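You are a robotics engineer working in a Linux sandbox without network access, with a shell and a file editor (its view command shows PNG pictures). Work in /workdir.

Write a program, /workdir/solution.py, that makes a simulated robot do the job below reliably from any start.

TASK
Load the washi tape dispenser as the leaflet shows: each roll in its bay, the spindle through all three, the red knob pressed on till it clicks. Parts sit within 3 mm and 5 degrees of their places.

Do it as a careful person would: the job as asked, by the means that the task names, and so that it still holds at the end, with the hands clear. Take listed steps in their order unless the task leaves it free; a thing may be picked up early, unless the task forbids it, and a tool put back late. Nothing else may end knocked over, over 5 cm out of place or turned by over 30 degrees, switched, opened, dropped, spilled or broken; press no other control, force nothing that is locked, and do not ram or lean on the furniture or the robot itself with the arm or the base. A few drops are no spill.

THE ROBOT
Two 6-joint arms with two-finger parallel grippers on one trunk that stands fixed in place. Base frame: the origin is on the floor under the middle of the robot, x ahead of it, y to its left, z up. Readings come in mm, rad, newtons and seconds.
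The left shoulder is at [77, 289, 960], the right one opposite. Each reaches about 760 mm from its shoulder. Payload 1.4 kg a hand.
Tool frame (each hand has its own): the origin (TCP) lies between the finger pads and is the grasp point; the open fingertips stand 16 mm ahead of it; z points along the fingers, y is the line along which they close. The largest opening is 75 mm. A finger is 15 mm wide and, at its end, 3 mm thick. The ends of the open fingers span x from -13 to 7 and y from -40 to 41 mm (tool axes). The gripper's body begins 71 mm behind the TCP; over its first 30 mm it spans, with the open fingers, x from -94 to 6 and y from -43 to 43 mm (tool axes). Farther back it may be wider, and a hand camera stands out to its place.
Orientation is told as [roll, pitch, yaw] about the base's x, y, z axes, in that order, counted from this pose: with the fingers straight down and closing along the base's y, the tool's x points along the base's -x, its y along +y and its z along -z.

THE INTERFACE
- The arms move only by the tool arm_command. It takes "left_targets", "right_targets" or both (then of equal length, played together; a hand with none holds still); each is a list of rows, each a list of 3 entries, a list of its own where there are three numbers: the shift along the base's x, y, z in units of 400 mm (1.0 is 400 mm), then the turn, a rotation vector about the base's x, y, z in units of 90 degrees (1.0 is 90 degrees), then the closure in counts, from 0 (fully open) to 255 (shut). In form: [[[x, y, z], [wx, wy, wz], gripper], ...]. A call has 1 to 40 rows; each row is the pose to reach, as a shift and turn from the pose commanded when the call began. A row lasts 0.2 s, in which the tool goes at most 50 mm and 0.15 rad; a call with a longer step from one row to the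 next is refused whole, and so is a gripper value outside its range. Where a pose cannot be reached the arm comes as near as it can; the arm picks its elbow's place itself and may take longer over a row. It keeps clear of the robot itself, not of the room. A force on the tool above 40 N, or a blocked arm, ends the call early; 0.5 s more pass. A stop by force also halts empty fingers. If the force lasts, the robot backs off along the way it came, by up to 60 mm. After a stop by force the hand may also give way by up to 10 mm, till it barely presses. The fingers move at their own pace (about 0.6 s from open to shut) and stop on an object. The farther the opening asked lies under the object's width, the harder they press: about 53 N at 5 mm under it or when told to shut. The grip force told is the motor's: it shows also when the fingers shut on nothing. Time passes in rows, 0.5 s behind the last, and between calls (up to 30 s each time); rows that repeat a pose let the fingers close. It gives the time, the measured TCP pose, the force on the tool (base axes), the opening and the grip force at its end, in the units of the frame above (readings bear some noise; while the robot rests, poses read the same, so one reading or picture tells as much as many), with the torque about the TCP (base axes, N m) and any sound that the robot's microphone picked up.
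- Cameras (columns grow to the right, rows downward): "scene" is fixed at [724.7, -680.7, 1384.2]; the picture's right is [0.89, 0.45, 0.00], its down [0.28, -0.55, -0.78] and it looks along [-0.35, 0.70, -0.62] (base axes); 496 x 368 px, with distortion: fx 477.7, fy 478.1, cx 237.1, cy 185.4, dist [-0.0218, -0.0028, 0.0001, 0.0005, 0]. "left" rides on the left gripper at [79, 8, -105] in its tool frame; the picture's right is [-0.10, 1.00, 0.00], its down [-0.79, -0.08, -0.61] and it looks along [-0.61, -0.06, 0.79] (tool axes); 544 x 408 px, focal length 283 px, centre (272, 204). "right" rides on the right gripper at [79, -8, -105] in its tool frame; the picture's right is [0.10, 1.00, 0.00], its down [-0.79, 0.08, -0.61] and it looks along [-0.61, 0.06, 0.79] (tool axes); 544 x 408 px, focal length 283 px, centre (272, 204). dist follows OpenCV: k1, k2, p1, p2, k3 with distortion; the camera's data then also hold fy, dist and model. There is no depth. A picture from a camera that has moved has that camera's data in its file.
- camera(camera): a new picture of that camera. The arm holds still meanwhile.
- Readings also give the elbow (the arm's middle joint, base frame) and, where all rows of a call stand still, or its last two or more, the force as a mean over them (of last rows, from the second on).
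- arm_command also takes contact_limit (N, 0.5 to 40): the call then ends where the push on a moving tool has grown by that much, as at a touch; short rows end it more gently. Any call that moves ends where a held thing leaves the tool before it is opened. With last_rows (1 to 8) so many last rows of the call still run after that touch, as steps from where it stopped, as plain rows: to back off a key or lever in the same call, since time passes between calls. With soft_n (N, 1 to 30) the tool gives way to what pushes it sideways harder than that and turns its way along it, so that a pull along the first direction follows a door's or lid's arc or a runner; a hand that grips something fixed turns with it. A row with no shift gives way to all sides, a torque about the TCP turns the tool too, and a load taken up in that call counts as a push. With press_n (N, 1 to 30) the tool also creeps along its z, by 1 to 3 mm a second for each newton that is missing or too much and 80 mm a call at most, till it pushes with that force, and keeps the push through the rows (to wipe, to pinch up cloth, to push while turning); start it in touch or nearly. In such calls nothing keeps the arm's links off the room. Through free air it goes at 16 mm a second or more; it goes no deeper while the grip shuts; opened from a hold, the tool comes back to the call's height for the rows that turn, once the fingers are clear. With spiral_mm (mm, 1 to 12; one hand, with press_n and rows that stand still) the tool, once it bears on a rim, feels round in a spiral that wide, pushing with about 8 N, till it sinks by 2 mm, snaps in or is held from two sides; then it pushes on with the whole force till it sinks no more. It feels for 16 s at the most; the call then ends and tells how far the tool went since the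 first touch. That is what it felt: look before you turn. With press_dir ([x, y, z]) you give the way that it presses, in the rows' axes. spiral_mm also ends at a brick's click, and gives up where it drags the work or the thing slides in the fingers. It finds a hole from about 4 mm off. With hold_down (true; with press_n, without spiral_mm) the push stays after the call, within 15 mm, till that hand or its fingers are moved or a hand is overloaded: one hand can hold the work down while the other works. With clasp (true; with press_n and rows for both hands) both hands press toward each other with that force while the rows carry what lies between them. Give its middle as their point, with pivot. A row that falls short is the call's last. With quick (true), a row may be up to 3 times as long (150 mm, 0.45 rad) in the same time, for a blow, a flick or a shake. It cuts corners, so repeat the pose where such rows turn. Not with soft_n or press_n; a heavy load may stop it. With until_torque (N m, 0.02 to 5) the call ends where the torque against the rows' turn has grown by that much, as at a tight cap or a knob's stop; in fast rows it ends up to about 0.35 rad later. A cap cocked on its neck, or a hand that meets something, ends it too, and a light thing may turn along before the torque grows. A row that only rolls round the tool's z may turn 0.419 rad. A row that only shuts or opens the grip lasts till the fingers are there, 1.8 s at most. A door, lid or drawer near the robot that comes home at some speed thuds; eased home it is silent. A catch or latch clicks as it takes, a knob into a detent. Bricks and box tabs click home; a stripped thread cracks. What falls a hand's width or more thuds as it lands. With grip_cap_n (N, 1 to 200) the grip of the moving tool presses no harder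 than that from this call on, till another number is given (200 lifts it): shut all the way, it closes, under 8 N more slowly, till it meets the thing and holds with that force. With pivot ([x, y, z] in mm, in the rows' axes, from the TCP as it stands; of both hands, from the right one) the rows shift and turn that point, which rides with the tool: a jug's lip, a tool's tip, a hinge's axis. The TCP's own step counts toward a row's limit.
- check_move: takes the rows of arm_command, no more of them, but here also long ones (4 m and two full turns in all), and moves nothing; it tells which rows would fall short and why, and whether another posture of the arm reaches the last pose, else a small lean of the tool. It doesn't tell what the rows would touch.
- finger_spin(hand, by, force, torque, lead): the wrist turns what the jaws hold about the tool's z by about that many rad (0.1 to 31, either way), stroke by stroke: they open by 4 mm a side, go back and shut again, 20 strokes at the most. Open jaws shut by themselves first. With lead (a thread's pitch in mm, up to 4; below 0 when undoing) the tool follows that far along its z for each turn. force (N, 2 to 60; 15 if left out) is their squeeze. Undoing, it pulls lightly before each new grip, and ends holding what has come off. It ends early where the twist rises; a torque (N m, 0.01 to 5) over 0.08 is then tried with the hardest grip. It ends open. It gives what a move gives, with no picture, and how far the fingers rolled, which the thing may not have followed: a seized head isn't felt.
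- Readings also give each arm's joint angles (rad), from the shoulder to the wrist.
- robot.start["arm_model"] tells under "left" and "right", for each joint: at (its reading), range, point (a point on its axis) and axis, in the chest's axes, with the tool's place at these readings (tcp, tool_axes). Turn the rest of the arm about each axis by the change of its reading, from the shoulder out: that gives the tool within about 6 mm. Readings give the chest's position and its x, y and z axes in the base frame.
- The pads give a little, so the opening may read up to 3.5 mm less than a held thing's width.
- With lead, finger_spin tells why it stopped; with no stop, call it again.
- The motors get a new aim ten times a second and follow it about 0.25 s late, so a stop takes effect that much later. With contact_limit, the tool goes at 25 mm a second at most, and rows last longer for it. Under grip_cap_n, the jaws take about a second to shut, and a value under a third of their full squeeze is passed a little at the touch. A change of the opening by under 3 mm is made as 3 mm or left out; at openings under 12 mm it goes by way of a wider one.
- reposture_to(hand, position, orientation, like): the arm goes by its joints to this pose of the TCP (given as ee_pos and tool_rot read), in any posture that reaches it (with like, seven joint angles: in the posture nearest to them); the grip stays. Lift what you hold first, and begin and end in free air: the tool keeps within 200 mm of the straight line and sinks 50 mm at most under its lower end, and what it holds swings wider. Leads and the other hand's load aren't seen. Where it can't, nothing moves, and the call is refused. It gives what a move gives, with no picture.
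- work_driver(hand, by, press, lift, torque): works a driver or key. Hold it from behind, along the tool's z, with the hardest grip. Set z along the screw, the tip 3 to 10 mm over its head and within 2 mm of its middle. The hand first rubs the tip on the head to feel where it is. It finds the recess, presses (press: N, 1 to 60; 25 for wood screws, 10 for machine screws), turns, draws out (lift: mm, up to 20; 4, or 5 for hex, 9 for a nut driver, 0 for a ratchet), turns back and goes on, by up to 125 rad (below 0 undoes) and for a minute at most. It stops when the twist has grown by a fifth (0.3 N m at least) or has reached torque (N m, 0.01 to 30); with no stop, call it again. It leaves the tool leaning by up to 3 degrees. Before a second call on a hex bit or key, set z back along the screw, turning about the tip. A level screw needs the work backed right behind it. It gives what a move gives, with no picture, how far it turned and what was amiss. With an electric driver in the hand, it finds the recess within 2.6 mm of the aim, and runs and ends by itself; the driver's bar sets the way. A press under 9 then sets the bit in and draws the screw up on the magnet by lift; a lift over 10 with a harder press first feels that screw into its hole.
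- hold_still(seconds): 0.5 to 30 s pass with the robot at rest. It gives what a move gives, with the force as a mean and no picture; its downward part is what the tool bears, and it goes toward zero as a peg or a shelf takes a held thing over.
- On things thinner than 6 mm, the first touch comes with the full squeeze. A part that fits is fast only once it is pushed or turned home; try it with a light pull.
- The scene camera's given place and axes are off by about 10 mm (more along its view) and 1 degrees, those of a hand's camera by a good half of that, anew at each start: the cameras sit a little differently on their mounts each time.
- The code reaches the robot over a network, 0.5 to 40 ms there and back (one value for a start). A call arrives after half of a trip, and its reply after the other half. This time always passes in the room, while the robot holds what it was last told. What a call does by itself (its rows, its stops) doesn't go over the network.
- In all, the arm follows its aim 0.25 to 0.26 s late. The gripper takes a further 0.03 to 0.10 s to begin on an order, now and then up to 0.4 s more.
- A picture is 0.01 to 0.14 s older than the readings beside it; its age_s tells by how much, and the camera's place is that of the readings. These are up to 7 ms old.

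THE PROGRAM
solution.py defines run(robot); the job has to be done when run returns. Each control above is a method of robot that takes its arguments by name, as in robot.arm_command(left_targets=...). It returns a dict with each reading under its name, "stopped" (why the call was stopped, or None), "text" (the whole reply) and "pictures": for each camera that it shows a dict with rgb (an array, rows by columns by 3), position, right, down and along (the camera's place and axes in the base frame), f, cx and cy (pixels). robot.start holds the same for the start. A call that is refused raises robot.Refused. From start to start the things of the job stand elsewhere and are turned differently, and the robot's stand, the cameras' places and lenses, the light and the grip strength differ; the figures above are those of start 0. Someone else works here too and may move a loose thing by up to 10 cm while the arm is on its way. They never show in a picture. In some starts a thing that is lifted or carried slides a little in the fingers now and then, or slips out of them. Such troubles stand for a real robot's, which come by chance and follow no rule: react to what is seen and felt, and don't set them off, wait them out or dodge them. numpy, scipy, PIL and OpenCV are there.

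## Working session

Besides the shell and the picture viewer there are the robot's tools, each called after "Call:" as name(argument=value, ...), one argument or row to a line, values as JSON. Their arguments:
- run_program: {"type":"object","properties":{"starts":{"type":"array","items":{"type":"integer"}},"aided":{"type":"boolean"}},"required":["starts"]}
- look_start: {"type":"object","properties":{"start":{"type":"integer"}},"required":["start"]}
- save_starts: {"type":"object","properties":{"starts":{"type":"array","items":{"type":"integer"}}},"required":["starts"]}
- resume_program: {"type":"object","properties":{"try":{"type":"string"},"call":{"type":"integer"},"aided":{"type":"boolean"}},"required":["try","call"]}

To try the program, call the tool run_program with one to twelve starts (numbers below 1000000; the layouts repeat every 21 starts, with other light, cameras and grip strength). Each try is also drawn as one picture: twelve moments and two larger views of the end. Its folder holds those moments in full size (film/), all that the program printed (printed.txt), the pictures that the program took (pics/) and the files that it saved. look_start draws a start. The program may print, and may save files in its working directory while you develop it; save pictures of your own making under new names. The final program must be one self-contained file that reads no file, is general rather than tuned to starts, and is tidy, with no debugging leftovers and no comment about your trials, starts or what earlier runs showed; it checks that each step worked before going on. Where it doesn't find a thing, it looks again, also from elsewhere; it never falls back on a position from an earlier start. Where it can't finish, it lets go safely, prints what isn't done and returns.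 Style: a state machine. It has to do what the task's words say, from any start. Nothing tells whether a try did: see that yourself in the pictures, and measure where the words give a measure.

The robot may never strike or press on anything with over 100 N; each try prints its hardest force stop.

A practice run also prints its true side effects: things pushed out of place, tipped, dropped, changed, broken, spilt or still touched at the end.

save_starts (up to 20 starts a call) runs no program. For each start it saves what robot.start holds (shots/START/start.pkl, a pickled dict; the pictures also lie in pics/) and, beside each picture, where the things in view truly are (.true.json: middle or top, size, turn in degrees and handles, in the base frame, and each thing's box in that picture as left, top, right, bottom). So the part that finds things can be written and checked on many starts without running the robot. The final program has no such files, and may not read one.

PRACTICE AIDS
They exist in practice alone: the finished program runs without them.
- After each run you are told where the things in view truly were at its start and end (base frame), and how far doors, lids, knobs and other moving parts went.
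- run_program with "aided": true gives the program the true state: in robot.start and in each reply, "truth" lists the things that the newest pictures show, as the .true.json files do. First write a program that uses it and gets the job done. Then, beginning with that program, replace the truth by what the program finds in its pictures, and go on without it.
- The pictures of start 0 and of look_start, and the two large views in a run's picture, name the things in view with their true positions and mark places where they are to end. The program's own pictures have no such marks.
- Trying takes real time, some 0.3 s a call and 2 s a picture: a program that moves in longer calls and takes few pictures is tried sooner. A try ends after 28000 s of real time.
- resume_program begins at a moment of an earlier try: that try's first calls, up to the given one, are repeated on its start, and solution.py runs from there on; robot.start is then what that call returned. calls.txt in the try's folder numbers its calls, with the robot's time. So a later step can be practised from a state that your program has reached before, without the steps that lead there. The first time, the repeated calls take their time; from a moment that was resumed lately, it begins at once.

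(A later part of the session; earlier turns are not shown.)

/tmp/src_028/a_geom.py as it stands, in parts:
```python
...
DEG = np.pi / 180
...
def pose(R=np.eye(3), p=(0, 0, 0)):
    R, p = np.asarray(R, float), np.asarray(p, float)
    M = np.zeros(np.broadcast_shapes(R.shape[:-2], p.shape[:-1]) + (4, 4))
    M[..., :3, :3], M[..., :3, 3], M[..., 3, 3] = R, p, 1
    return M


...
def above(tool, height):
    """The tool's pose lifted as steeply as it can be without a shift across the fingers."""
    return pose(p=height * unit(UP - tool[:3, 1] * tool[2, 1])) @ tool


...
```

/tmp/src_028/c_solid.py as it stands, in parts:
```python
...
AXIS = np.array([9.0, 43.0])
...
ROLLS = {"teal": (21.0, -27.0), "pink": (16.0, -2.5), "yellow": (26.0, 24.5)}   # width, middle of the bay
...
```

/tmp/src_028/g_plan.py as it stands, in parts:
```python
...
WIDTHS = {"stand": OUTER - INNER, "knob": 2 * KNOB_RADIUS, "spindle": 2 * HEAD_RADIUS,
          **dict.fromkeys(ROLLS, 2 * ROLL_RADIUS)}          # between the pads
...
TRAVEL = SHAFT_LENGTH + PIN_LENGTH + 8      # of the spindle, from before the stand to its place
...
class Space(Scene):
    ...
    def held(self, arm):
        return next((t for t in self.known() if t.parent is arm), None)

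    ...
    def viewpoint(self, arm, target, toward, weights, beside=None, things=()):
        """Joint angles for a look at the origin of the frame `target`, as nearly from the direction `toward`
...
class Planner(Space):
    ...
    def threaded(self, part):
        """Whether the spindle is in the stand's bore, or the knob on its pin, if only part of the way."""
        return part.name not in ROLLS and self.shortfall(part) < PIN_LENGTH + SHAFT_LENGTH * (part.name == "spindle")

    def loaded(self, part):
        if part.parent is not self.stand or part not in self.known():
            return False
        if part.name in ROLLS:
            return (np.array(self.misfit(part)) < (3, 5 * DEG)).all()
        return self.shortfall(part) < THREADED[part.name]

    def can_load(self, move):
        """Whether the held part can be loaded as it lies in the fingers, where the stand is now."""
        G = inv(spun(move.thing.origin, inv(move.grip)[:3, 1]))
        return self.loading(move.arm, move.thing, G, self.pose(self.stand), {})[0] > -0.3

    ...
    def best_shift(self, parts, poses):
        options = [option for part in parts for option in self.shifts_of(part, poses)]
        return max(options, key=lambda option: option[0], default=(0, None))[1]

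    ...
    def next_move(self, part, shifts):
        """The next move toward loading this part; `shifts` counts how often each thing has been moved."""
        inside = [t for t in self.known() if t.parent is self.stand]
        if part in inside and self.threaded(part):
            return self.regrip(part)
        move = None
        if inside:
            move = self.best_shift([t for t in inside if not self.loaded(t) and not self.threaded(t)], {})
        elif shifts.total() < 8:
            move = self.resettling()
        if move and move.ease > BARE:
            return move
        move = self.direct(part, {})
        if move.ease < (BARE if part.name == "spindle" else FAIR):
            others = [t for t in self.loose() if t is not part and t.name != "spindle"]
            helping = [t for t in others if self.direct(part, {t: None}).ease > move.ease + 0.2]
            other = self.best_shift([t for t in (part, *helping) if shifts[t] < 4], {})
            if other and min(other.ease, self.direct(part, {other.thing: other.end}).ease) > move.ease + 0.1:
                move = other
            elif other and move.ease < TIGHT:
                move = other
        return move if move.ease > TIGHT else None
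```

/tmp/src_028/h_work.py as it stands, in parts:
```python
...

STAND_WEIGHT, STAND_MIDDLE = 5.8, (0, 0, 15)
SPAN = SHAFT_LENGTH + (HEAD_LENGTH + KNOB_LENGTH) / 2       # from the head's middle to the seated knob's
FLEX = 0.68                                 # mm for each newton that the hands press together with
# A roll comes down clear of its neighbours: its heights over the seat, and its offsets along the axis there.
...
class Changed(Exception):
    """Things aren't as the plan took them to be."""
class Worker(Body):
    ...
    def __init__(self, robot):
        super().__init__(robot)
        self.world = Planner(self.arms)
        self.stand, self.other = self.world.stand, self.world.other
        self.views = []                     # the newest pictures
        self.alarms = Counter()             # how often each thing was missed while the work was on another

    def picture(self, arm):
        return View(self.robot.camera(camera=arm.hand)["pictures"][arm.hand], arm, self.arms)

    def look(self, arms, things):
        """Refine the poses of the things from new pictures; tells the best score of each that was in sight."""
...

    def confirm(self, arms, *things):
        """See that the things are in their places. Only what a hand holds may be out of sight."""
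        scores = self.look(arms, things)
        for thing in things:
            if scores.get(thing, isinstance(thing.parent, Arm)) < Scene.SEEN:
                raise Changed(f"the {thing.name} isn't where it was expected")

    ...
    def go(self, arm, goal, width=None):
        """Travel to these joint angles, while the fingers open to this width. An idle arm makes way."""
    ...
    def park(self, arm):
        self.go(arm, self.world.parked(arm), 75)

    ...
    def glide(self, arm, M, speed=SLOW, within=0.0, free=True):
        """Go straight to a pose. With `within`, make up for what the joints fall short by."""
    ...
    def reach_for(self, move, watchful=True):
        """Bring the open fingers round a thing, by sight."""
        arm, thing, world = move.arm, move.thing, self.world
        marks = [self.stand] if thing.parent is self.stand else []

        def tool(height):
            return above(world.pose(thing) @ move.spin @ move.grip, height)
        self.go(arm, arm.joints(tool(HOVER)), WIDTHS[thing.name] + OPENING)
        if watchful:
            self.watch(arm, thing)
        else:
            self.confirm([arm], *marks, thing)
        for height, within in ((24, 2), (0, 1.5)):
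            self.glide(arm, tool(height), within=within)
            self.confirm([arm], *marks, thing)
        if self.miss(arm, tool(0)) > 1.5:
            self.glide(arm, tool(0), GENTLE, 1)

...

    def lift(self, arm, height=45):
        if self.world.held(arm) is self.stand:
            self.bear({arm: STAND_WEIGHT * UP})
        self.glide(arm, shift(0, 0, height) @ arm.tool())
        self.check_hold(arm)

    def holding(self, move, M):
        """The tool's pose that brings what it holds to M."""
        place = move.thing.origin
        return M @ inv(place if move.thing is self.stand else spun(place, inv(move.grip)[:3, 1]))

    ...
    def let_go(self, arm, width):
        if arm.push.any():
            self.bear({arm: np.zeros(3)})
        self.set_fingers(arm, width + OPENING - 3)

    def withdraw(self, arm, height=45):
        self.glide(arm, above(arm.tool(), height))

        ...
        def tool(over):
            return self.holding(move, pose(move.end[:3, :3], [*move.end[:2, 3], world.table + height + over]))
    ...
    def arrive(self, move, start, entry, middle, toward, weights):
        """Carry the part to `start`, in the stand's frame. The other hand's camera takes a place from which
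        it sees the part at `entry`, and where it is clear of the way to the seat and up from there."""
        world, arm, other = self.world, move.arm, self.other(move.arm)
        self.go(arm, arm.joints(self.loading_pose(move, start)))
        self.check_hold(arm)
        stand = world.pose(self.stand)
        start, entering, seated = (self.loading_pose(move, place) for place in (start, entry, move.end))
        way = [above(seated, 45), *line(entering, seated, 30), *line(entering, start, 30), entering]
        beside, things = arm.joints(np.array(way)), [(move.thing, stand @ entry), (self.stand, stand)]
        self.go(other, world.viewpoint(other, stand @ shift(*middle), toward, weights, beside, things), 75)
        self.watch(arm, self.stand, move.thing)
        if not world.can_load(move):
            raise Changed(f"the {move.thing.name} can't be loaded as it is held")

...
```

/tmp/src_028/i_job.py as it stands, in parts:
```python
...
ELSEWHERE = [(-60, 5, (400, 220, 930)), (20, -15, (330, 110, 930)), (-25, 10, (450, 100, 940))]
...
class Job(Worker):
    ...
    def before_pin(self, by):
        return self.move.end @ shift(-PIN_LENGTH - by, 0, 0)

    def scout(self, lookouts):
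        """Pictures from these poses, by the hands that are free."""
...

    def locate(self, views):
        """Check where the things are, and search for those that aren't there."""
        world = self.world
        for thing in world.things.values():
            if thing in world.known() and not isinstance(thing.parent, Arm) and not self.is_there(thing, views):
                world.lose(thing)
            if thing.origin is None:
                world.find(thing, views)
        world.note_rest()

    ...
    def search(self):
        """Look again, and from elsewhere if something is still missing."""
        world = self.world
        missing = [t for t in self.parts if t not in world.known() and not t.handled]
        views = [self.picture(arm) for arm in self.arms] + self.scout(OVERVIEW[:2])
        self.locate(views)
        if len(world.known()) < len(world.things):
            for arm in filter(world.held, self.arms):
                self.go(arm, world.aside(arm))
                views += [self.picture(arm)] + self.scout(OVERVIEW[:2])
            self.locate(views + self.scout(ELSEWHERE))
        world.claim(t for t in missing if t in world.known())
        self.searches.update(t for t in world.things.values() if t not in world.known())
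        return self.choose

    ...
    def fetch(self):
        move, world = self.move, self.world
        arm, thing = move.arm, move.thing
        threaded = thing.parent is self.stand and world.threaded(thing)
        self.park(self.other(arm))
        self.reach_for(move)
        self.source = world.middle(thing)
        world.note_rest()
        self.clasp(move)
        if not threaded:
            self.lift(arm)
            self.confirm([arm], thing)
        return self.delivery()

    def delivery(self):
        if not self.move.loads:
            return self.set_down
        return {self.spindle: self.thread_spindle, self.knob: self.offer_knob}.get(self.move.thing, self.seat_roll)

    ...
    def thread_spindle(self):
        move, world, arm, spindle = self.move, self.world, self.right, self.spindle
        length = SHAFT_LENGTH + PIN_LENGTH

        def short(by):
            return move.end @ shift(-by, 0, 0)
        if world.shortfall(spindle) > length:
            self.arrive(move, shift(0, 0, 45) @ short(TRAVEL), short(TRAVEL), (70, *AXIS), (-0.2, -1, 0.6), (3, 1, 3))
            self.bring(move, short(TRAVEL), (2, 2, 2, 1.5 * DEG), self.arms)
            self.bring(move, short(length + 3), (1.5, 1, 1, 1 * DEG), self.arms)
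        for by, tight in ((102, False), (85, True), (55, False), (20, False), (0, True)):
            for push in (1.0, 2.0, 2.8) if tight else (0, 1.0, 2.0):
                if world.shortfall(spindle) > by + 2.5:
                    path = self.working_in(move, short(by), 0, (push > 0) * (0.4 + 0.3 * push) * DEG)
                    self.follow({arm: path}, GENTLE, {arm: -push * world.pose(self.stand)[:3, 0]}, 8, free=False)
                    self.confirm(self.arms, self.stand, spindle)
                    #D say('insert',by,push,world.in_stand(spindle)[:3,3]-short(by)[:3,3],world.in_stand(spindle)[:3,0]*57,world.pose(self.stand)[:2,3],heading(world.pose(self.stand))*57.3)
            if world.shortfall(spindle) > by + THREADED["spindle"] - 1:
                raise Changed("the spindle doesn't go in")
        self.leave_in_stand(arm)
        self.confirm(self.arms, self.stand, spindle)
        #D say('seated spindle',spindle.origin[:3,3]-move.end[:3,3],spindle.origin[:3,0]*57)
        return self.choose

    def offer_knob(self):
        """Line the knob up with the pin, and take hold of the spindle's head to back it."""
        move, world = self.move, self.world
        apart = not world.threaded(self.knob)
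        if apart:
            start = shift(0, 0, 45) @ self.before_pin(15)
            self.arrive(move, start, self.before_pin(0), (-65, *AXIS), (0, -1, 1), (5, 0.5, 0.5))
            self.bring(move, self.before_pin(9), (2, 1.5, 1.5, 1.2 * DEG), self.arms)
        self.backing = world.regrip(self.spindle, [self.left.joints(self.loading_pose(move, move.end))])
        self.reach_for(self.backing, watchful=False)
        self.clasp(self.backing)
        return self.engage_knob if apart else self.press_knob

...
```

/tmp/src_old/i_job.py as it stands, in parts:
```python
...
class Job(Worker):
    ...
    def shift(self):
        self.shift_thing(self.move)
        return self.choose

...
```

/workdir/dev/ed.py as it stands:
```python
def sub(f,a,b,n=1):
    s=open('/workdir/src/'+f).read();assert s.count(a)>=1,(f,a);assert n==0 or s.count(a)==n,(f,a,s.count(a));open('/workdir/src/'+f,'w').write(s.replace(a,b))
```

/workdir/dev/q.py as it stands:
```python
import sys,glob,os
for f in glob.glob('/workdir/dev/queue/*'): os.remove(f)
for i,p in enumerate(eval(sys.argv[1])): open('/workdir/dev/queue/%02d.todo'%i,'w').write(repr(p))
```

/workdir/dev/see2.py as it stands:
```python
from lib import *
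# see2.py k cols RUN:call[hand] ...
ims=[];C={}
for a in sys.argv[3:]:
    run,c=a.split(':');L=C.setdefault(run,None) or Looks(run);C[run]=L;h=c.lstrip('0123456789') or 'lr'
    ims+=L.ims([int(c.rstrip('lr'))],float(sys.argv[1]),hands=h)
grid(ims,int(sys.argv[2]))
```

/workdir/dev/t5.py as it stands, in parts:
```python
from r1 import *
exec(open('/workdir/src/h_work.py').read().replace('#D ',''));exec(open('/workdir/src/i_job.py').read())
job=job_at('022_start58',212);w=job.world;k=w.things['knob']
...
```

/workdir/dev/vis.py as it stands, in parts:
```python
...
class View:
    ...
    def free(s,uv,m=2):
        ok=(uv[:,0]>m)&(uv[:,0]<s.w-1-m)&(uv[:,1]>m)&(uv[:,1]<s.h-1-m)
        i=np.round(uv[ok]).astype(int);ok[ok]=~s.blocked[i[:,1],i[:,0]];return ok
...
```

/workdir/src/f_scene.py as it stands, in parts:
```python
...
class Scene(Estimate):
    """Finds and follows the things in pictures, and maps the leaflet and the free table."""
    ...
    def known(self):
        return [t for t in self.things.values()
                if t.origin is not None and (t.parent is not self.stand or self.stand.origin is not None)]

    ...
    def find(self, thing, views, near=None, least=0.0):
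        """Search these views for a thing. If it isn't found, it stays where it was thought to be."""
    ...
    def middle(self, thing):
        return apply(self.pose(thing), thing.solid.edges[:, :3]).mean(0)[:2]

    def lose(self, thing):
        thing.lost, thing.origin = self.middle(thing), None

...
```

```bash
cd /workdir/dev && export OMP_NUM_THREADS=1 OPENBLAS_NUM_THREADS=1 && cat > t.py <<'E'
from ed import sub
sub('h_work.py','''    def confirm(self, arms, *things):
        """See that the things are in their places. Only what a hand holds may be out of sight."""
        scores = self.look(arms, things)
        for thing in things:
            if scores.get(thing, isinstance(thing.parent, Arm)) < Scene.SEEN:
''','''    def confirm(self, arms, *things, hidden=False):
        """See that the things are in their places. With `hidden`, or in a hand, they may be out of sight."""
        scores = self.look(arms, things)
        for thing in things:
            if scores.get(thing, hidden or isinstance(thing.parent, Arm)) < Scene.SEEN:
''')
sub('h_work.py','''            self.glide(arm, tool(height), within=within)
            self.confirm([arm], *marks, thing)
''','''            self.glide(arm, tool(height), within=within)
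            self.confirm([arm], *marks, thing, hidden=True)
''')
sub('h_work.py','''    def holding(self, move, M):''','''    def pick_up(self, move):
        """Lift what has been clasped. If it is caught on something, put it back and let go."""
        arm, thing, rest = move.arm, move.thing, move.arm.tool()
        self.lift(arm)
        if arm.tool()[2, 3] - rest[2, 3] < LIFT - 18:
            self.glide(arm, rest, free=False)
            self.let_go(arm, WIDTHS[thing.name])
            self.world.lose(thing)
            raise Changed(f"the {thing.name} doesn't come up")
        self.confirm([arm], thing)

    def holding(self, move, M):''')
sub('h_work.py','def lift(self, arm, height=45):','def lift(self, arm, height=LIFT):')
sub('h_work.py','def withdraw(self, arm, height=45):','def withdraw(self, arm, height=LIFT):')
sub('h_work.py','way = [above(seated, 45),','way = [above(seated, LIFT),')
sub('h_work.py','STAND_WEIGHT, STAND_MIDDLE = 5.8, (0, 0, 15)\n','STAND_WEIGHT, STAND_MIDDLE = 5.8, (0, 0, 15)\nLIFT = 45.0\n')
sub('i_job.py','''            self.lift(arm)
            self.confirm([arm], thing)
        return self.delivery()''','''            self.pick_up(move)
        return self.delivery()''')
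sub('i_job.py','shift(0, 0, 45) @ short(TRAVEL)','shift(0, 0, LIFT) @ short(TRAVEL)')
sub('i_job.py','shift(0, 0, 45) @ self.before_pin(15)','shift(0, 0, LIFT) @ self.before_pin(15)')
sub('g_plan.py','(3, 5 * DEG)).all()','(4, 9 * DEG)).all()')
sub('g_plan.py','''    def can_load(self, move):''','''    def strays(self):
        """The parts that have fallen onto the stand."""
        return [t for t in self.known() if t.parent is self.stand and not self.loaded(t) and not self.threaded(t)]

    def can_load(self, move):''')
sub('g_plan.py','''        move = None
        if inside:
            move = self.best_shift([t for t in inside if not self.loaded(t) and not self.threaded(t)], {})
''','''        if part.name in ROLLS and any(map(self.threaded, inside)):
            return None
        move = None
        if inside:
            move = self.best_shift(self.strays(), {})
''')
sub('i_job.py','''    def locate(self, views):''','''    def view_stand(self):
        """Pictures of the stand from near by, by the hands that are free."""
        world, views = self.world, []
        for arm in (a for a in self.arms if not world.held(a)):
            target = world.pose(self.stand) @ shift(-25 * arm.side, *AXIS + [0, 30])
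            self.go(arm, world.viewpoint(arm, target, (-0.3 * arm.side, -0.4, 1), (3, 1, 1)), 75)
            views.append(self.picture(arm))
            self.park(arm)
        return views

    def locate(self, views):''')
sub('i_job.py','''        views = []
        for arm in self.arms:
            target = world.pose(self.stand) @ shift(-25 * arm.side, *AXIS)
            self.go(arm, world.viewpoint(arm, target @ shift(0, 0, 30), (-0.3 * arm.side, -0.4, 1), (3, 1, 1)), 75)
            views.append(self.picture(arm))
            self.park(arm)
        for thing''','''        views = self.view_stand()
        for thing''')
sub('i_job.py','''            self.locate(views + self.scout(ELSEWHERE))
''','''            views += self.scout(ELSEWHERE)
            self.locate(views)
        if world.strays():
            views += self.view_stand()
            for part in world.strays():
                world.find(part, views, world.middle(part))
''')
sub('i_job.py','"""Look again, and from elsewhere if something is still missing."""','"""Look again; from elsewhere if something is still missing, and closely at what lies on the stand."""')
E
python t.py; cd ..; python dev/q.py "[[('seat_roll','teal',1)],[('seat_roll','yellow',1),('offer_knob','knob',1)],[('seat_roll','teal',2),('seat_roll','pink',2),('seat_roll','yellow',2),('offer_knob','knob',3)],[('seat_roll','teal',5),('seat_roll','pink',5),('seat_roll','yellow',5),('thread_spindle','spindle',7)],[('seat_roll','teal',1),('seat_roll','pink',1),('seat_roll','yellow',1)],[('offer_knob','knob',0.7),('thread_spindle','spindle',0.6)]]"; ./build.sh dev/k.py dev/inj.py
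```

```text
2393 solution.py
```

Call:
run_program(
  starts=[9,23,1,3,4,8],
  aided=true,
)

```text
start 9: the program ran to its end; ended at 412 s after 246 calls; force stops 0; side effects: none; picture: runs/030_start9/film.png
truly, at the start (base frame, mm): dispenser stand middle [547.0, -28.0, 772.0], turned -91.0 degrees; teal washi roll middle [436.0, -11.0, 750.0], turned 14.0 degrees; pink washi roll middle [503.0, 162.0, 748.0], turned -18.0 degrees; yellow washi roll middle [416.0, 134.0, 753.0], turned 61.0 degrees; spindle middle [487.0, -186.0, 764.0], turned -103.0 degrees; red end knob middle [504.0, 241.0, 749.0], turned -169.0 degrees; spindle rest middle [486.0, -192.0, 752.0], turned -103.0 degrees; red-wheeled roller middle [440.0, -351.0, 767.0], turned 60.0 degrees; roller rest middle [472.0, -340.0, 754.0], turned -90.0 degrees; plain fluted roller middle [504.0, -340.0, 767.0], turned 42.0 degrees; dispenser leaflet middle [708.0, -37.0, 880.0], turned -90.0 degrees
truly, at the end (base frame, mm): dispenser stand middle [547.0, -28.0, 772.0], turned -91.0 degrees; teal washi roll middle [557.0, -1.0, 783.0], turned -1.0 degrees; pink washi roll middle [556.0, -26.0, 783.0], turned 179.0 degrees; yellow washi roll middle [555.0, -53.0, 783.0], turned 179.0 degrees; spindle middle [556.0, -31.0, 783.0], turned -1.0 degrees; red end knob middle [615.0, 65.0, 754.0], turned 179.0 degrees; red-wheeled roller middle [440.0, -351.0, 767.0], turned 60.0 degrees; roller rest middle [472.0, -340.0, 754.0], turned -90.0 degrees; plain fluted roller middle [504.0, -340.0, 767.0], turned 42.0 degrees; spindle rest middle [485.0, -192.0, 752.0], turned -101.0 degrees
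thread_spindle: injected drop
offer_knob: injected drop
Not done: the knob isn't in its place.

start 23: the program ran to its end; ended at 521 s after 296 calls; force stops 0; side effects: none; picture: runs/030_start23/film.png
truly, at the start (base frame, mm): dispenser stand middle [510.0, 124.0, 772.0], turned -51.0 degrees; teal washi roll middle [275.0, 114.0, 750.0], turned 42.0 degrees; pink washi roll middle [432.0, 57.0, 748.0], turned 37.0 degrees; yellow washi roll middle [363.0, 145.0, 753.0], turned -105.0 degrees; spindle middle [532.0, -48.0, 764.0], turned -47.0 degrees; red end knob middle [644.0, 26.0, 749.0], turned 21.0 degrees; dispenser leaflet middle [617.0, 235.0, 880.0], turned -45.0 degrees; spindle rest middle [536.0, -52.0, 752.0], turned -47.0 degrees
truly, at the end (base frame, mm): dispenser stand middle [510.0, 124.0, 772.0], turned -51.0 degrees; teal washi roll middle [499.0, 152.0, 783.0], turned 39.0 degrees; pink washi roll middle [515.0, 133.0, 783.0], turned 39.0 degrees; yellow washi roll middle [532.0, 111.0, 783.0], turned 39.0 degrees; spindle middle [518.0, 128.0, 783.0], turned -141.0 degrees; red end knob middle [479.0, 177.0, 783.0], turned 39.0 degrees; dispenser leaflet middle [617.0, 235.0, 880.0], turned -45.0 degrees; spindle rest middle [536.0, -52.0, 752.0], turned -47.0 degrees
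seat_roll: injected drop
seat_roll: injected drop
seat_roll: injected drop

start 1: the program ran to its end; ended at 581 s after 322 calls; force stops 0; side effects: none; picture: runs/030_start1/film.png
truly, at the start (base frame, mm): dispenser stand middle [508.0, -29.0, 772.0], turned -38.0 degrees; teal washi roll middle [352.0, 34.0, 750.0], turned -59.0 degrees; pink washi roll middle [379.0, 129.0, 748.0], turned 174.0 degrees; yellow washi roll middle [381.0, -64.0, 753.0], turned -102.0 degrees; spindle middle [464.0, -190.0, 764.0], turned -52.0 degrees; red end knob middle [607.0, -107.0, 749.0], turned -175.0 degrees; dispenser leaflet middle [637.0, 71.0, 880.0], turned -43.0 degrees; spindle rest middle [468.0, -194.0, 752.0], turned -52.0 degrees
truly, at the end (base frame, mm): dispenser stand middle [497.0, -57.0, 772.0], turned -41.0 degrees; teal washi roll middle [482.0, -32.0, 783.0], turned 49.0 degrees; pink washi roll middle [502.0, -49.0, 783.0], turned -131.0 degrees; yellow washi roll middle [521.0, -66.0, 783.0], turned 49.0 degrees; spindle middle [505.0, -52.0, 783.0], turned -131.0 degrees; red end knob middle [457.0, -10.0, 783.0], turned -131.0 degrees; spindle rest middle [467.0, -195.0, 752.0], turned -52.0 degrees
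seat_roll: injected drop

start 3: the program ran to its end; ended at 581 s after 316 calls; force stops 0; side effects: none; picture: runs/030_start3/film.png
truly, at the start (base frame, mm): dispenser stand middle [587.0, 23.0, 772.0], turned -61.0 degrees; teal washi roll middle [354.0, 124.0, 750.0], turned -56.0 degrees; pink washi roll middle [433.0, 219.0, 748.0], turned -170.0 degrees; yellow washi roll middle [374.0, 30.0, 753.0], turned -135.0 degrees; spindle middle [517.0, -75.0, 764.0], turned -56.0 degrees; red end knob middle [448.0, 3.0, 749.0], turned -129.0 degrees; dispenser leaflet middle [652.0, 200.0, 880.0], turned -45.0 degrees; spindle rest middle [521.0, -80.0, 752.0], turned -56.0 degrees
truly, at the end (base frame, mm): dispenser stand middle [499.0, 61.0, 772.0], turned -40.0 degrees; teal washi roll middle [484.0, 85.0, 783.0], turned 50.0 degrees; pink washi roll middle [502.0, 70.0, 783.0], turned -130.0 degrees; yellow washi roll middle [523.0, 53.0, 783.0], turned 50.0 degrees; spindle middle [507.0, 66.0, 783.0], turned -130.0 degrees; red end knob middle [458.0, 107.0, 783.0], turned 50.0 degrees; spindle rest middle [521.0, -80.0, 752.0], turned -56.0 degrees; dispenser leaflet middle [652.0, 200.0, 880.0], turned -45.0 degrees
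seat_roll: injected drop
seat_roll: injected drop
seat_roll: injected drop

start 4: the program ran to its end; ended at 435 s after 310 calls; force stops 1, the hardest at 40 N; side effects: none; picture: runs/030_start4/film.png
truly, at the start (base frame, mm): dispenser stand middle [557.0, -25.0, 772.0], turned -58.0 degrees; teal washi roll middle [346.0, 5.0, 750.0], turned 155.0 degrees; pink washi roll middle [302.0, 69.0, 748.0], turned 50.0 degrees; yellow washi roll middle [466.0, 107.0, 753.0], turned -58.0 degrees; spindle middle [532.0, -171.0, 764.0], turned -49.0 degrees; red end knob middle [452.0, -65.0, 749.0], turned -117.0 degrees; spindle rest middle [536.0, -176.0, 752.0], turned -49.0 degrees; dispenser leaflet middle [659.0, 119.0, 880.0], turned -45.0 degrees; red-wheeled roller middle [701.0, -291.0, 767.0], turned 105.0 degrees; roller rest middle [716.0, -260.0, 754.0], turned -45.0 degrees; plain fluted roller middle [738.0, -238.0, 767.0], turned 87.0 degrees
truly, at the end (base frame, mm): dispenser stand middle [521.0, -14.0, 772.0], turned -39.0 degrees; teal washi roll middle [440.0, 40.0, 750.0], turned 162.0 degrees; pink washi roll middle [302.0, 69.0, 748.0], turned 50.0 degrees; yellow washi roll middle [466.0, 107.0, 753.0], turned -58.0 degrees; spindle middle [532.0, -171.0, 764.0], turned -49.0 degrees; red end knob middle [452.0, -65.0, 749.0], turned -117.0 degrees; dispenser leaflet middle [659.0, 119.0, 880.0], turned -45.0 degrees; spindle rest middle [536.0, -176.0, 752.0], turned -49.0 degrees; plain fluted roller middle [738.0, -238.0, 767.0], turned 87.0 degrees; roller rest middle [716.0, -260.0, 754.0], turned -45.0 degrees; red-wheeled roller middle [701.0, -291.0, 767.0], turned 105.0 degrees
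seat_roll: injected drop
fetch: the teal isn't where it was expected
seat_roll: the teal roll doesn't go down into its bay
seat_roll: the teal roll doesn't go down into its bay
set_down: something is in the way
set_down: something is in the way
set_down: something is in the way
set_down: something is in the way
set_down: something is in the way
set_down: something is in the way
set_down: stopped in row 4 (left hand): the force on the tool passed its limit at 40 N (the readings are from after the stop); the commanded pose is now the measured one
set_down: something is in the way
set_down: something is in the way
set_down: something is in the way
give_up: something is in the way
give_up: something is in the way
Not done: the teal roll isn't in its place.
Not done: the pink roll isn't in its place.
Not done: the yellow roll isn't in its place.
Not done: the spindle isn't in its place.
Not done: the knob isn't in its place.

start 8: the program ran to its end; ended at 657 s after 369 calls; force stops 0; side effects: none; picture: runs/030_start8/film.png
truly, at the start (base frame, mm): dispenser stand middle [510.0, 46.0, 772.0], turned -55.0 degrees; teal washi roll middle [434.0, 163.0, 750.0], turned 47.0 degrees; pink washi roll middle [605.0, -83.0, 748.0], turned 3.0 degrees; yellow washi roll middle [317.0, 46.0, 753.0], turned 117.0 degrees; spindle middle [501.0, -140.0, 764.0], turned -54.0 degrees; red end knob middle [394.0, 26.0, 749.0], turned -73.0 degrees; spindle rest middle [505.0, -145.0, 752.0], turned -54.0 degrees; dispenser leaflet middle [652.0, 129.0, 880.0], turned -45.0 degrees
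truly, at the end (base frame, mm): dispenser stand middle [460.0, 58.0, 772.0], turned -60.0 degrees; teal washi roll middle [455.0, 85.0, 783.0], turned 30.0 degrees; pink washi roll middle [467.0, 64.0, 783.0], turned 30.0 degrees; yellow washi roll middle [480.0, 42.0, 783.0], turned 30.0 degrees; spindle middle [469.0, 60.0, 783.0], turned -150.0 degrees; red end knob middle [438.0, 115.0, 783.0], turned 30.0 degrees; spindle rest middle [504.0, -145.0, 752.0], turned -54.0 degrees; dispenser leaflet middle [652.0, 129.0, 880.0], turned -45.0 degrees
seat_roll: injected drop
offer_knob: injected drop
```

```bash
cd /workdir; dev/sum.sh 030 | cut -c1-400
```

```text
--- 030_start1
9 stand right 1.7 [500. -60.]
34 teal left 2.1 load~ INJECT seat_roll teal [-28.2 8.9 104.5] !!51 injected drop!!~~~~ {teal 0.63}~~ {teal 0.67}
63 teal right 1.6 [560. -240.] (66r spi0.29) go76:0.2
87 teal right 0.8 load... rel[0. -0.6 1.2]
126 pink left 1.4 load~... rel[0.9 -0.1 5.7]
164 yellow left 1.4 load~ (180l spi0.33) {spindle 0.48}... rel[-0.5 0.3 1.5]
202 spindle right 1.8 load.. i102/0:6.4 i102/1.0:-4.1 i85/1.0:-4.7 i55/0:-0.4 i20/0:2.3 i0/1.0:-1.
249 knob right 1.7 [440. 20.]
271 knob left 2.1 load~~~.. eng2.5:0.0 p20 <306 'heard: snap']>
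 tea[-0.9 0.1 -0.3] 1.0 pin[0.1 0.1 -0.1] 1.9 yel[-0.8 0.1 0.2] 0.5 spi[0.4 -0.2 0.8] 0.7 kno[1.1 0.2 0.] 0.4 | end cpu 127 pics 138
--- 030_start23
9 teal left 2.1 load~~ INJECT seat_roll teal [-25.9 7.1 106.5] !!31 injected drop!! {teal 0.67}
39 pink left 1.5 load~ INJECT seat_roll pink [-3.2 7.3 109.9] !!58 injected drop!! {pink 0.66}
66 yellow left 1.4 load INJECT seat_roll yellow [19.9 7.9 108.4] !!84 injected drop!! {yellow 0.62}~~ {yellow 0.65}
97 yellow left 1.7 [460. 60.] go110:0.7~
120 yellow left 1.4 load... rel[-0.3 -0.5 2.]
155 spindle right 1.8 load..~. i102/0:6.8 i102/1.0:-5.3 i85/1.0:-8.2 i55/0:0.3~ i20/0:5. i20/1.0:-1.1 i0/1.0:7.8 i0/2.0:-0.7
214 knob left 0.7 [500. 20.]
235 knob left 2.1 load~.... eng2.5:-1.6 p20 <280 'heard: snap']>
 tea[-0.7 0.2 -0.] 1.8 pin[-0.3 0.2 -0.] 0.4 yel[-0.3 0. -0.1] 0.4 spi[0.8 -0.2 0.3] 0.7 kno[1.1 0.4 0.1] 0.1 | end cpu 98 pics 127
--- 030_start3
9 stand left 1.7 [560. 40.]
34 stand left 1.7 [500. 60.]~
57 teal left 2.3 load~~ {pink 0.41} INJECT seat_roll teal [-24.4 8.2 94.7] !!76 injected drop!!~~~ {teal 0.60}
83 pink left 1.4 load~ INJECT seat_roll pink [-1.3 7.6 96.4] !!105 injected drop!! {pink 0.56}
113 yellow left 1.5 load (117r pin0.32)~ INJECT seat_roll yellow [18.5 8. 95.5] !!131 injected drop!!~~~~~ {yellow 0.48}~ {yellow 0.54}
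144 yellow left 1.7 [420. 120.]~~~ (159l kno0.33)
165 yellow left 1.4 load~... rel[-0.3 -1.4 2.2]
204 spindle right 1.6 load... i102/0:-0.1 i85/1.0:-7.6 i55/0:1.7 i20/0:-0.4 i0/1.0:1.4
257 knob left 2.2 load~~... eng2.5:-1.0 p20 <300 'heard: snap']>
 tea[0.9 0.3 -0.9] 2.2 pin[-0.3 0.3 -0.3] 0.4 yel[-0.6 -0.1 -0.] 0.7 spi[0.5 -0.1 0.5] 0.6 kno[1.2 0.3 0.2] 0.1 | end cpu 132 pics 127
--- 030_start4
9 stand right 1.7 [520. -20.]
37 teal left 1.9 load~. INJECT seat_roll teal [-21.9 8.1 97.4] !!60 injected drop!!~~~~~ {teal 0.69}~~~~~~~ {teal 0.71}
73 teal left 2.2 load (85l tea-0.02) !!85 the teal isn't where it was expected!! (94l tea-0.03) (97l tea-0.00). (102l tea0.16).~ (108l tea0.28). (114l tea0.25). (120l tea0.26). (123l tea0.24) rel[2.1 -0.6 17.6] (129l tea0.25). (135l tea0.23). (141l tea0.26). (147l tea0.24). (150l tea0.26) rel[1.1 -0.3 17.7] (156l tea0.24). (159l tea0.23) rel[0.1 -0.2 17.] !!159 the teal roll doesn't go down into i
--- 030_start8
9 stand left 1.7 [460. 60.]
33 teal right 1.5 load~... rel[0.7 -0. 2.2]
77 pink right 0.9 load... rel[0.5 -0.5 2.9]
113 yellow left 1.4 load~ INJECT seat_roll yellow [17. 6.8 108.6] !!134 injected drop!!~ {yellow 0.63} {yellow 0.63}
147 yellow left 1.7 [420. -40.] go147:-2.9~
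169 yellow left 1.4 load... rel[-0.5 -0. 0.8]
204 spindle right 2.1 load... i102/0:2.3 i85/1.0:10.9 i85/2.0:-6.8 i55/0:0. i20/0:1. i0/1.0:-0.1
266 knob left 1.7 load~ INJECT offer_knob knob [-89.5 7.1 88.4] !!284 injected drop!!~~~~~~~~~ {knob 0.66}~~~~~~~ {knob 0.69}
295 knob left 1.7 [400. 160.]
318 knob left 1.7 load~.. eng2.5:-0.5 p20 <353 'heard: snap']>
 tea[0.5 -0. -0.4] 0.6 pin[0.1 -0. -0.5] 0.4 yel[-0.6 0.1 -0.1] 0.3 spi[0.7 -0.2 0.4] 0.3 kno[1.1 0.3 0.] 0.3 | end cpu 133 pics 152
--- 030_start9
9 teal left 2.0 load~... rel[-0.7 -0.8 1.2]
47 pink left 1.5 load~.... rel[0. -0.3 3.6]
99 yellow left 1.6 load.... rel[0.5 -0.8 2.1]
149 spindle right 0.8 load INJECT thread_spindle spindle [180.2 7.7 85.5] !!164 injected drop!!~~~~~~~~~~~ {spindle 0.56}
171 spindle right 1.7 load.. i102/0:-0.8 i85/1.0:-3.8~ i55/0:-0. i20/0:1.2 i0/1.0:-0.9
220 knob left 1.1 load INJECT offer_knob knob [-92.6 11.6 81.8] !!235 injected drop!! {knob 0.68} == STATE give_up | end cpu 95 pics 103
```

```bash
cd /workdir; sed -n '/^ 60/,/^ 97/p' runs/030_start4/log.txt | grep -v "judge\|loosen" | cut -c1-150 | head -90; cd dev; export OMP_NUM_THREADS=1; python see2.py 1 3 030_start4:77 030_start4:79 030_start4:85 030_start4:94
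```

```text
 60 TROUBLE injected drop
 60 == STATE recover
 60 CHECKPOINT recover
 61   glide left 0 miss 1.3 [ 0.4 -0.1  1.2]
 61 == STATE search
 61 CHECKPOINT search
 63 go left 1 2.0
 65 go right 1 2.0
 67   finding teal 0 0.35 [528.  25. 764.] [-0.9  0.5 -0. ] [5.6 4.7 0. ]
 67   finding teal 0 0.39 [516.  32. 764.] [-0.9  0.5 -0. ] [5.3 1.6 4.8]
 67   finding teal 0 0.31 [520.  41. 764.] [-0.8  0.6 -0. ] [ 4.  -0.2  5.1]
 67   finding teal 58 0.69 [507.   5. 794.] [-0.7  0.7 -0.2] [8.  7.6 8.  7.2]
 67   finding teal 58 0.14 [505.  13. 785.] [-0.9  0.5 -0. ] [2.4 6.2 5.1 5.8]
 67   finding teal 58 0.55 [505.   6. 793.] [ 0.7 -0.7  0.1] [5.7 5.7 6.6 6.4]
 67 find teal 0.69
 67 go left 1 2.0
 69 go left 1 2.0
 70 go right 1 2.0
 72 go right 1 2.0
 73   finding teal 0 0.27 [528.  26. 764.] [-0.9  0.5 -0. ] [ 5.4  4.6 -0.6  0.6]
 73   finding teal 0 0.26 [518.  42. 764.] [-0.9  0.5 -0. ] [ 5.3  2.  -0.2]
 73   finding teal 0 0.08 [546.  29. 764.] [-0.8  0.6 -0. ] [ 4.6 -0.4  1.4 -1.5  0.9 -1.9]
 73   finding teal 0 0.24 [531.  29. 750.] [-0. -0. -1.] [ 4.3 -0.3]
 73   finding teal 58 0.71 [507.   5. 793.] [-0.7  0.7 -0.2] [8.1 7.7 8.  7.2 8.  7.7]
 73   finding teal 58 0.70 [507.   5. 793.] [-0.7  0.7 -0.2] [7.9 7.6 8.  7.  8.  7.7]
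 73   finding teal 58 0.58 [506.   6. 792.] [ 0.7 -0.7  0.2] [5.2 5.6 6.6 6.5 6.6 7.8]
 73 find teal 0.71
 73 == STATE choose
 73 CHECKPOINT choose
 73 world sta(522,-17,738|-40) tea(507,5,793|137) pin(300,67,747|104) yel(466,105,752|121) spi(568,-217,763|130) kno(451,-68,748|165) table 739.5
 73 == STATE fetch teal left 2.2 load
 73 CHECKPOINT fetch
 73 go left 1 2.0
 76     pic 32 l stand 0.73 
 76     pic 32 l teal 0.79 
 76     pic 32 l spindle 0.61 
 76     pic 32 l knob 0.93 
 76     pic 32 r stand 0.80 
 76     pic 32 r teal 0.75 
 76     pic 32 r pink 0.68 
 76     pic 32 r yellow 0.68 
 76     pic 32 r spindle 0.65 
 76     pic 32 r knob 0.91 
 77   glide left 0 miss 0.6 [ 0.3 -0.4  0.4]
 78     pic 33 l stand 0.73 
 78     pic 33 l teal 0.70 
 79   glide left 0 miss 2.5 [ 1.9 -0.6  1.5]
 80   glide left 1 miss 1.3 [-0.4  0.5 -1.1]
 81     pic 34 l stand 0.78 
 81     pic 34 l teal 0.86 
 82   glide left 0 miss 0.7 [-0.3  0.5  0.3]
 83 clasp teal 46.4 [ 0.   0.1 -0.7 -0.1 -0.  -0. ]
 84   glide left 0 miss 3.9 [ 0.4 -0.5  3.8]
 85     pic 35 l teal -0.02 LOW
 85 TROUBLE the teal isn't where it was expected
 85 == STATE recover
 85 CHECKPOINT recover
 86   glide left 0 miss 2.8 [0.4 0.7 2.6]
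 86 == STATE search
 86 CHECKPOINT search
 88 go right 1 2.0
 90 == STATE choose
 90 CHECKPOINT choose
 90 world sta(522,-17,739|-40) tea(506,5,848|-42) pin(300,67,747|140) yel(465,105,752|126) spi(568,-217,763|130) kno(451,-68,748|164) table 739.7
 90 == STATE go_on
 90 CHECKPOINT go_on
 90 == STATE seat_roll
 90 CHECKPOINT seat_roll
 90 go left 1 2.0
 91 go right 2 1.8
 94     pic 40 l stand 0.74 
 94     pic 40 l teal -0.03 LOW
 94     pic 40 l spindle 0.70 
 94     pic 40 l knob 0.88 
 94     pic 40 r stand 0.80 
 94     pic 40 r teal 0.46 LOW
 94     pic 40 r yellow 0.57 
 94     pic 40 r spindle 0.63 
 94     pic 40 r knob 0.85 
 95   glide left 0 miss 1.0 [ 0.9  0.  -0.3]
 97     pic 42 l stand 0.77 Traceback (most recent call last):
  File "/workdir/dev/see2.py", line 6, in <module>
    ims+=L.ims([int(c.rstrip('lr'))],float(sys.argv[1]),hands=h)
         ~~~~~^^^^^^^^^^^^^^^^^^^^^^^^^^^^^^^^^^^^^^^^^^^^^^^^^^
  File "/workdir/dev/lib.py", line 111, in ims
    for v in s.load(c,when):
             ~~~~~~^^^^^^^^
  File "/workdir/dev/lib.py", line 107, in load
    l=s.by[l] if isinstance(l,int) else l;s.set(l[when]);n=len(l['hands']);return [s.view(i) for i in range(l['pic']-n,l['pic'])]
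      ~~~~^^^
KeyError: 77
```

```bash
cd /workdir/dev; export OMP_NUM_THREADS=1; python see2.py 1 3 030_start4:76l 030_start4:81 030_start4:85 030_start4:94 030_start4:120r
```

```text
(no output)
```

View /workdir/v/a.png

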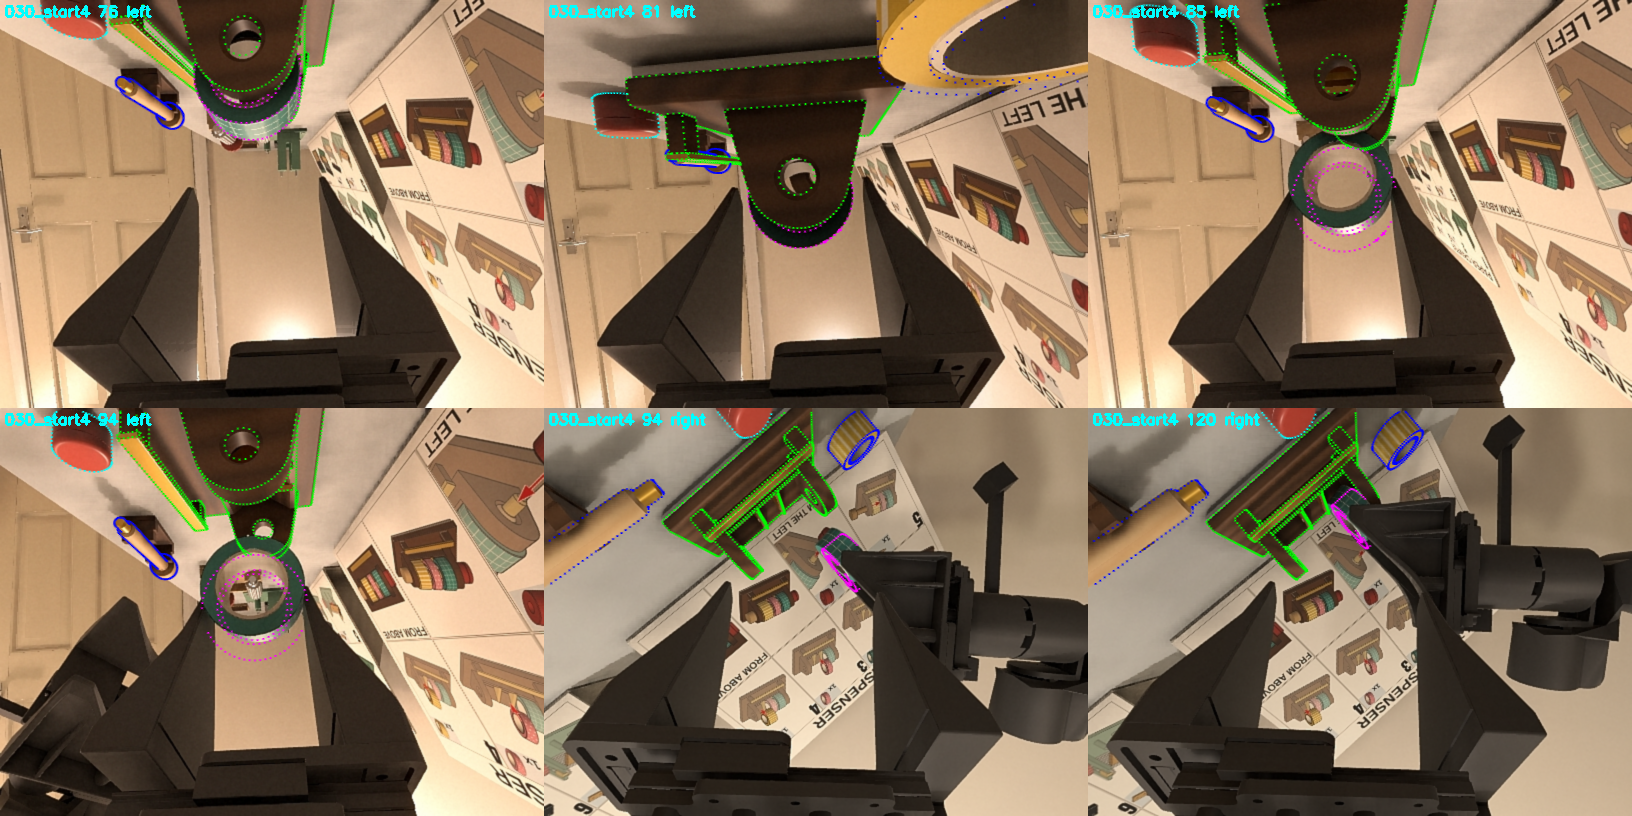

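```bash
cd /workdir; grep -n "STATE set_down\|TROUBLE" runs/030_start4/log.txt | head -12; awk '/STATE set_down/{n++} n==1||n==2' runs/030_start4/log.txt | grep -v "judge\|pic .* 0.[5-9]\|CHECK" | cut -c1-150 | head -60
```

```text
46: 24 == STATE set_down
112: 60 TROUBLE injected drop
185: 85 TROUBLE the teal isn't where it was expected
320:159 TROUBLE the teal roll doesn't go down into its bay
438:223 TROUBLE the teal roll doesn't go down into its bay
455:228 == STATE set_down
470:233 TROUBLE something is in the way
486:236 == STATE set_down
497:240 TROUBLE something is in the way
513:243 == STATE set_down
524:247 TROUBLE something is in the way
540:250 == STATE set_down
 24 == STATE set_down
 24 go left 1 2.0
 25 go right 1 2.0
 29   glide right 0 miss 5.5 [-1.6 -1.5 -5. ]
 30   glide right 1 miss 3.5 [-1.7  0.2 -3.1]
 31   glide right 2 miss 1.0 [-0.7 -0.1 -0.8]
 33   glide right 0 miss 5.1 [-2.5 -1.8 -4. ]
 36   glide right 0 miss 4.6 [2.3 1.2 3.8]
 37 == STATE choose
 37 world sta(521,-18,737|-40) tea(345,2,748|120) pin(301,67,746|111) yel(466,105,751|128) spi(565,-214,762|130) kno(452,-68,747|-36) table 738.2
 37 == STATE fetch teal left 1.9 load
 37 go right 1 2.0
 38 go left 1 1.8
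 42   glide left 0 miss 1.3 [ 0.3 -1.3  0.1]
 44   glide left 0 miss 0.8 [-0.3  0.3 -0.7]
 46 clasp teal 46.4 [-0.8 -0.7  0.5  0.1  0.1  0.1]
 47   glide left 0 miss 2.5 [-0.4 -0.2  2.4]
 48 == STATE seat_roll
 48 go left 2 2.0
 49 go right 1 2.0
 52     loosen teal left [-1.  -0.5 -0.9 -0.1 -0.6 -0.1]
 53   glide left 0 miss 1.8 [ 1.4 -0.1  1. ]
 54   glide left 1 miss 1.8 [ 1.1 -0.6  1.2]
 55   glide left 2 miss 1.3 [1.1 0.5 0.5]
 56   glide left 3 miss 0.7 [0.4 0.5 0.3]
 58 bring teal [-22.   9.  98.] off [ 0.1 -0.9 -0.6] 0.1 in hand [ 0.8 -0.8 -0.8 -0.4  0.9 -0.3]
 58 INJECT seat_roll teal [-21.9   8.1  97.4]
 60 TROUBLE injected drop
 60 == STATE recover
 61   glide left 0 miss 1.3 [ 0.4 -0.1  1.2]
 61 == STATE search
 63 go left 1 2.0
 65 go right 1 2.0
 67   finding teal 0 0.35 [528.  25. 764.] [-0.9  0.5 -0. ] [5.6 4.7 0. ]
 67     loosen teal right [-9.4 20.  -1.5  0.4  0.3  0.2]
 67   finding teal 0 0.39 [516.  32. 764.] [-0.9  0.5 -0. ] [5.3 1.6 4.8]
 67     loosen teal right [-7.2 25.8 -4.3  0.9  0.2 -7.6]
 67   finding teal 0 0.31 [520.  41. 764.] [-0.8  0.6 -0. ] [ 4.  -0.2  5.1]
 67     loosen teal right [-1.2  2.2  7.   0.3 -3.4 -2.7]
 67   finding teal 58 0.69 [507.   5. 794.] [-0.7  0.7 -0.2] [8.  7.6 8.  7.2]
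 67   finding teal 58 0.14 [505.  13. 785.] [-0.9  0.5 -0. ] [2.4 6.2 5.1 5.8]
 67     loosen teal left [ 5.  -3.2  0.6  4.9  0.7 -5.4]
 67     loosen teal right [ 2.3  0.   2.  -0.1 -7.1 -0.8]
 67   finding teal 58 0.55 [505.   6. 793.] [ 0.7 -0.7  0.1] [5.7 5.7 6.6 6.4]
 67 find teal 0.69
 67 go left 1 2.0
 69 go left 1 2.0
 70 go right 1 2.0
 72 go right 1 2.0
 73   finding teal 0 0.27 [528.  26. 764.] [-0.9  0.5 -0. ] [ 5.4  4.6 -0.6  0.6]
 73   finding teal 0 0.26 [518.  42. 764.] [-0.9  0.5 -0. ] [ 5.3  2.  -0.2]
 73   finding teal 0 0.08 [546.  29. 764.] [-0.8  0.6 -0. ] [ 4.6 -0.4  1.4 -1.5  0.9 -1.9]
 73   finding teal 0 0.24 [531.  29. 750.] [-0. -0. -1.] [ 4.3 -0.3]
 73     loosen teal right [-1.9  2.5  6.7  0.4 -3.5 -2.9]
 73     loosen teal right [-2.6 -3.1  6.1 -0.1 -2.1 -0.6]
 73   finding teal 58 0.71 [507.   5. 793.] [-0.7  0.7 -0.2] [8.1 7.7 8.  7.2 8.  7.7]
 73     loosen teal left [ -4.8   3.8   3.7  -7.5   0.2 -11. ]
 73   finding teal 58 0.70 [507.   5. 793.] [-0.7  0.7 -0.2] [7.9 7.6 8.  7.  8.  7.7]
 73     loosen teal left [  1.7  -1.6   0.4   2.8   1.7 -11.6]
 73     loosen teal right [ 1.7  0.4  2.3 -0.2 -7.2  0.2]
```

```bash
cd /workdir; sed -n 455,500p runs/030_start4/log.txt | grep -v "CHECK" | cut -c1-150; cd dev; export OMP_NUM_THREADS=1; python see2.py 1 3 030_start4:232 030_start4:222r
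```

```text
228 == STATE set_down
228 go right 1 2.0
229 go left 3 2.0
232     pic 98 l stand 0.79 
232     loosen teal left [ 1.5  1.1 -6.6 -0.  -6.1  0. ]
232     loosen teal left [ 1.5  1.1 -6.6 -0.  -6.1  0. ]
232     pic 98 l teal 0.84 
232     pic 98 l yellow 0.79 
232     pic 98 l knob 0.87 
232     pic 98 r stand 0.81 
232     pic 98 r pink 0.60 
232     pic 98 r spindle 0.66 
232     pic 98 r knob 0.88 
233   glide left 0 miss 17.0 [ -0.4   1.9 -16.9]
233 TROUBLE something is in the way
233 == STATE recover
234   glide left 0 miss 1.2 [-0.3  0.7 -0.9]
234 == STATE search
236 judge stand [8.4 7.9]
236 judge pink [6.2]
236 judge yellow [8.6]
236 judge spindle [6.6]
236 judge knob [8.1 8.8]
236 == STATE choose
236 world sta(522,-17,739|-39) tea(441,37,851|52) pin(301,67,747|178) yel(466,104,752|-170) spi(568,-217,763|130) kno(451,-68,748|-144) table 739.8
236 == STATE go_on
236 == STATE set_down
236 go left 1 2.0
239     pic 102 l stand 0.76 
239     pic 102 l teal 0.84 
239     pic 102 l yellow 0.76 
239     pic 102 l knob 0.80 
239     pic 102 r stand 0.80 
239     pic 102 r spindle 0.66 
239     pic 102 r knob 0.88 
240   glide left 0 miss 14.8 [  0.1   2.9 -14.6]
240 TROUBLE something is in the way
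240 == STATE recover
241   glide left 0 miss 0.7 [0.5 0.  0.3]Traceback (most recent call last):
  File "/workdir/dev/see2.py", line 6, in <module>
    ims+=L.ims([int(c.rstrip('lr'))],float(sys.argv[1]),hands=h)
         ~~~~~^^^^^^^^^^^^^^^^^^^^^^^^^^^^^^^^^^^^^^^^^^^^^^^^^^
  File "/workdir/dev/lib.py", line 111, in ims
    for v in s.load(c,when):
             ~~~~~~^^^^^^^^
  File "/workdir/dev/lib.py", line 107, in load
    l=s.by[l] if isinstance(l,int) else l;s.set(l[when]);n=len(l['hands']);return [s.view(i) for i in range(l['pic']-n,l['pic'])]
      ~~~~^^^
KeyError: 222
```

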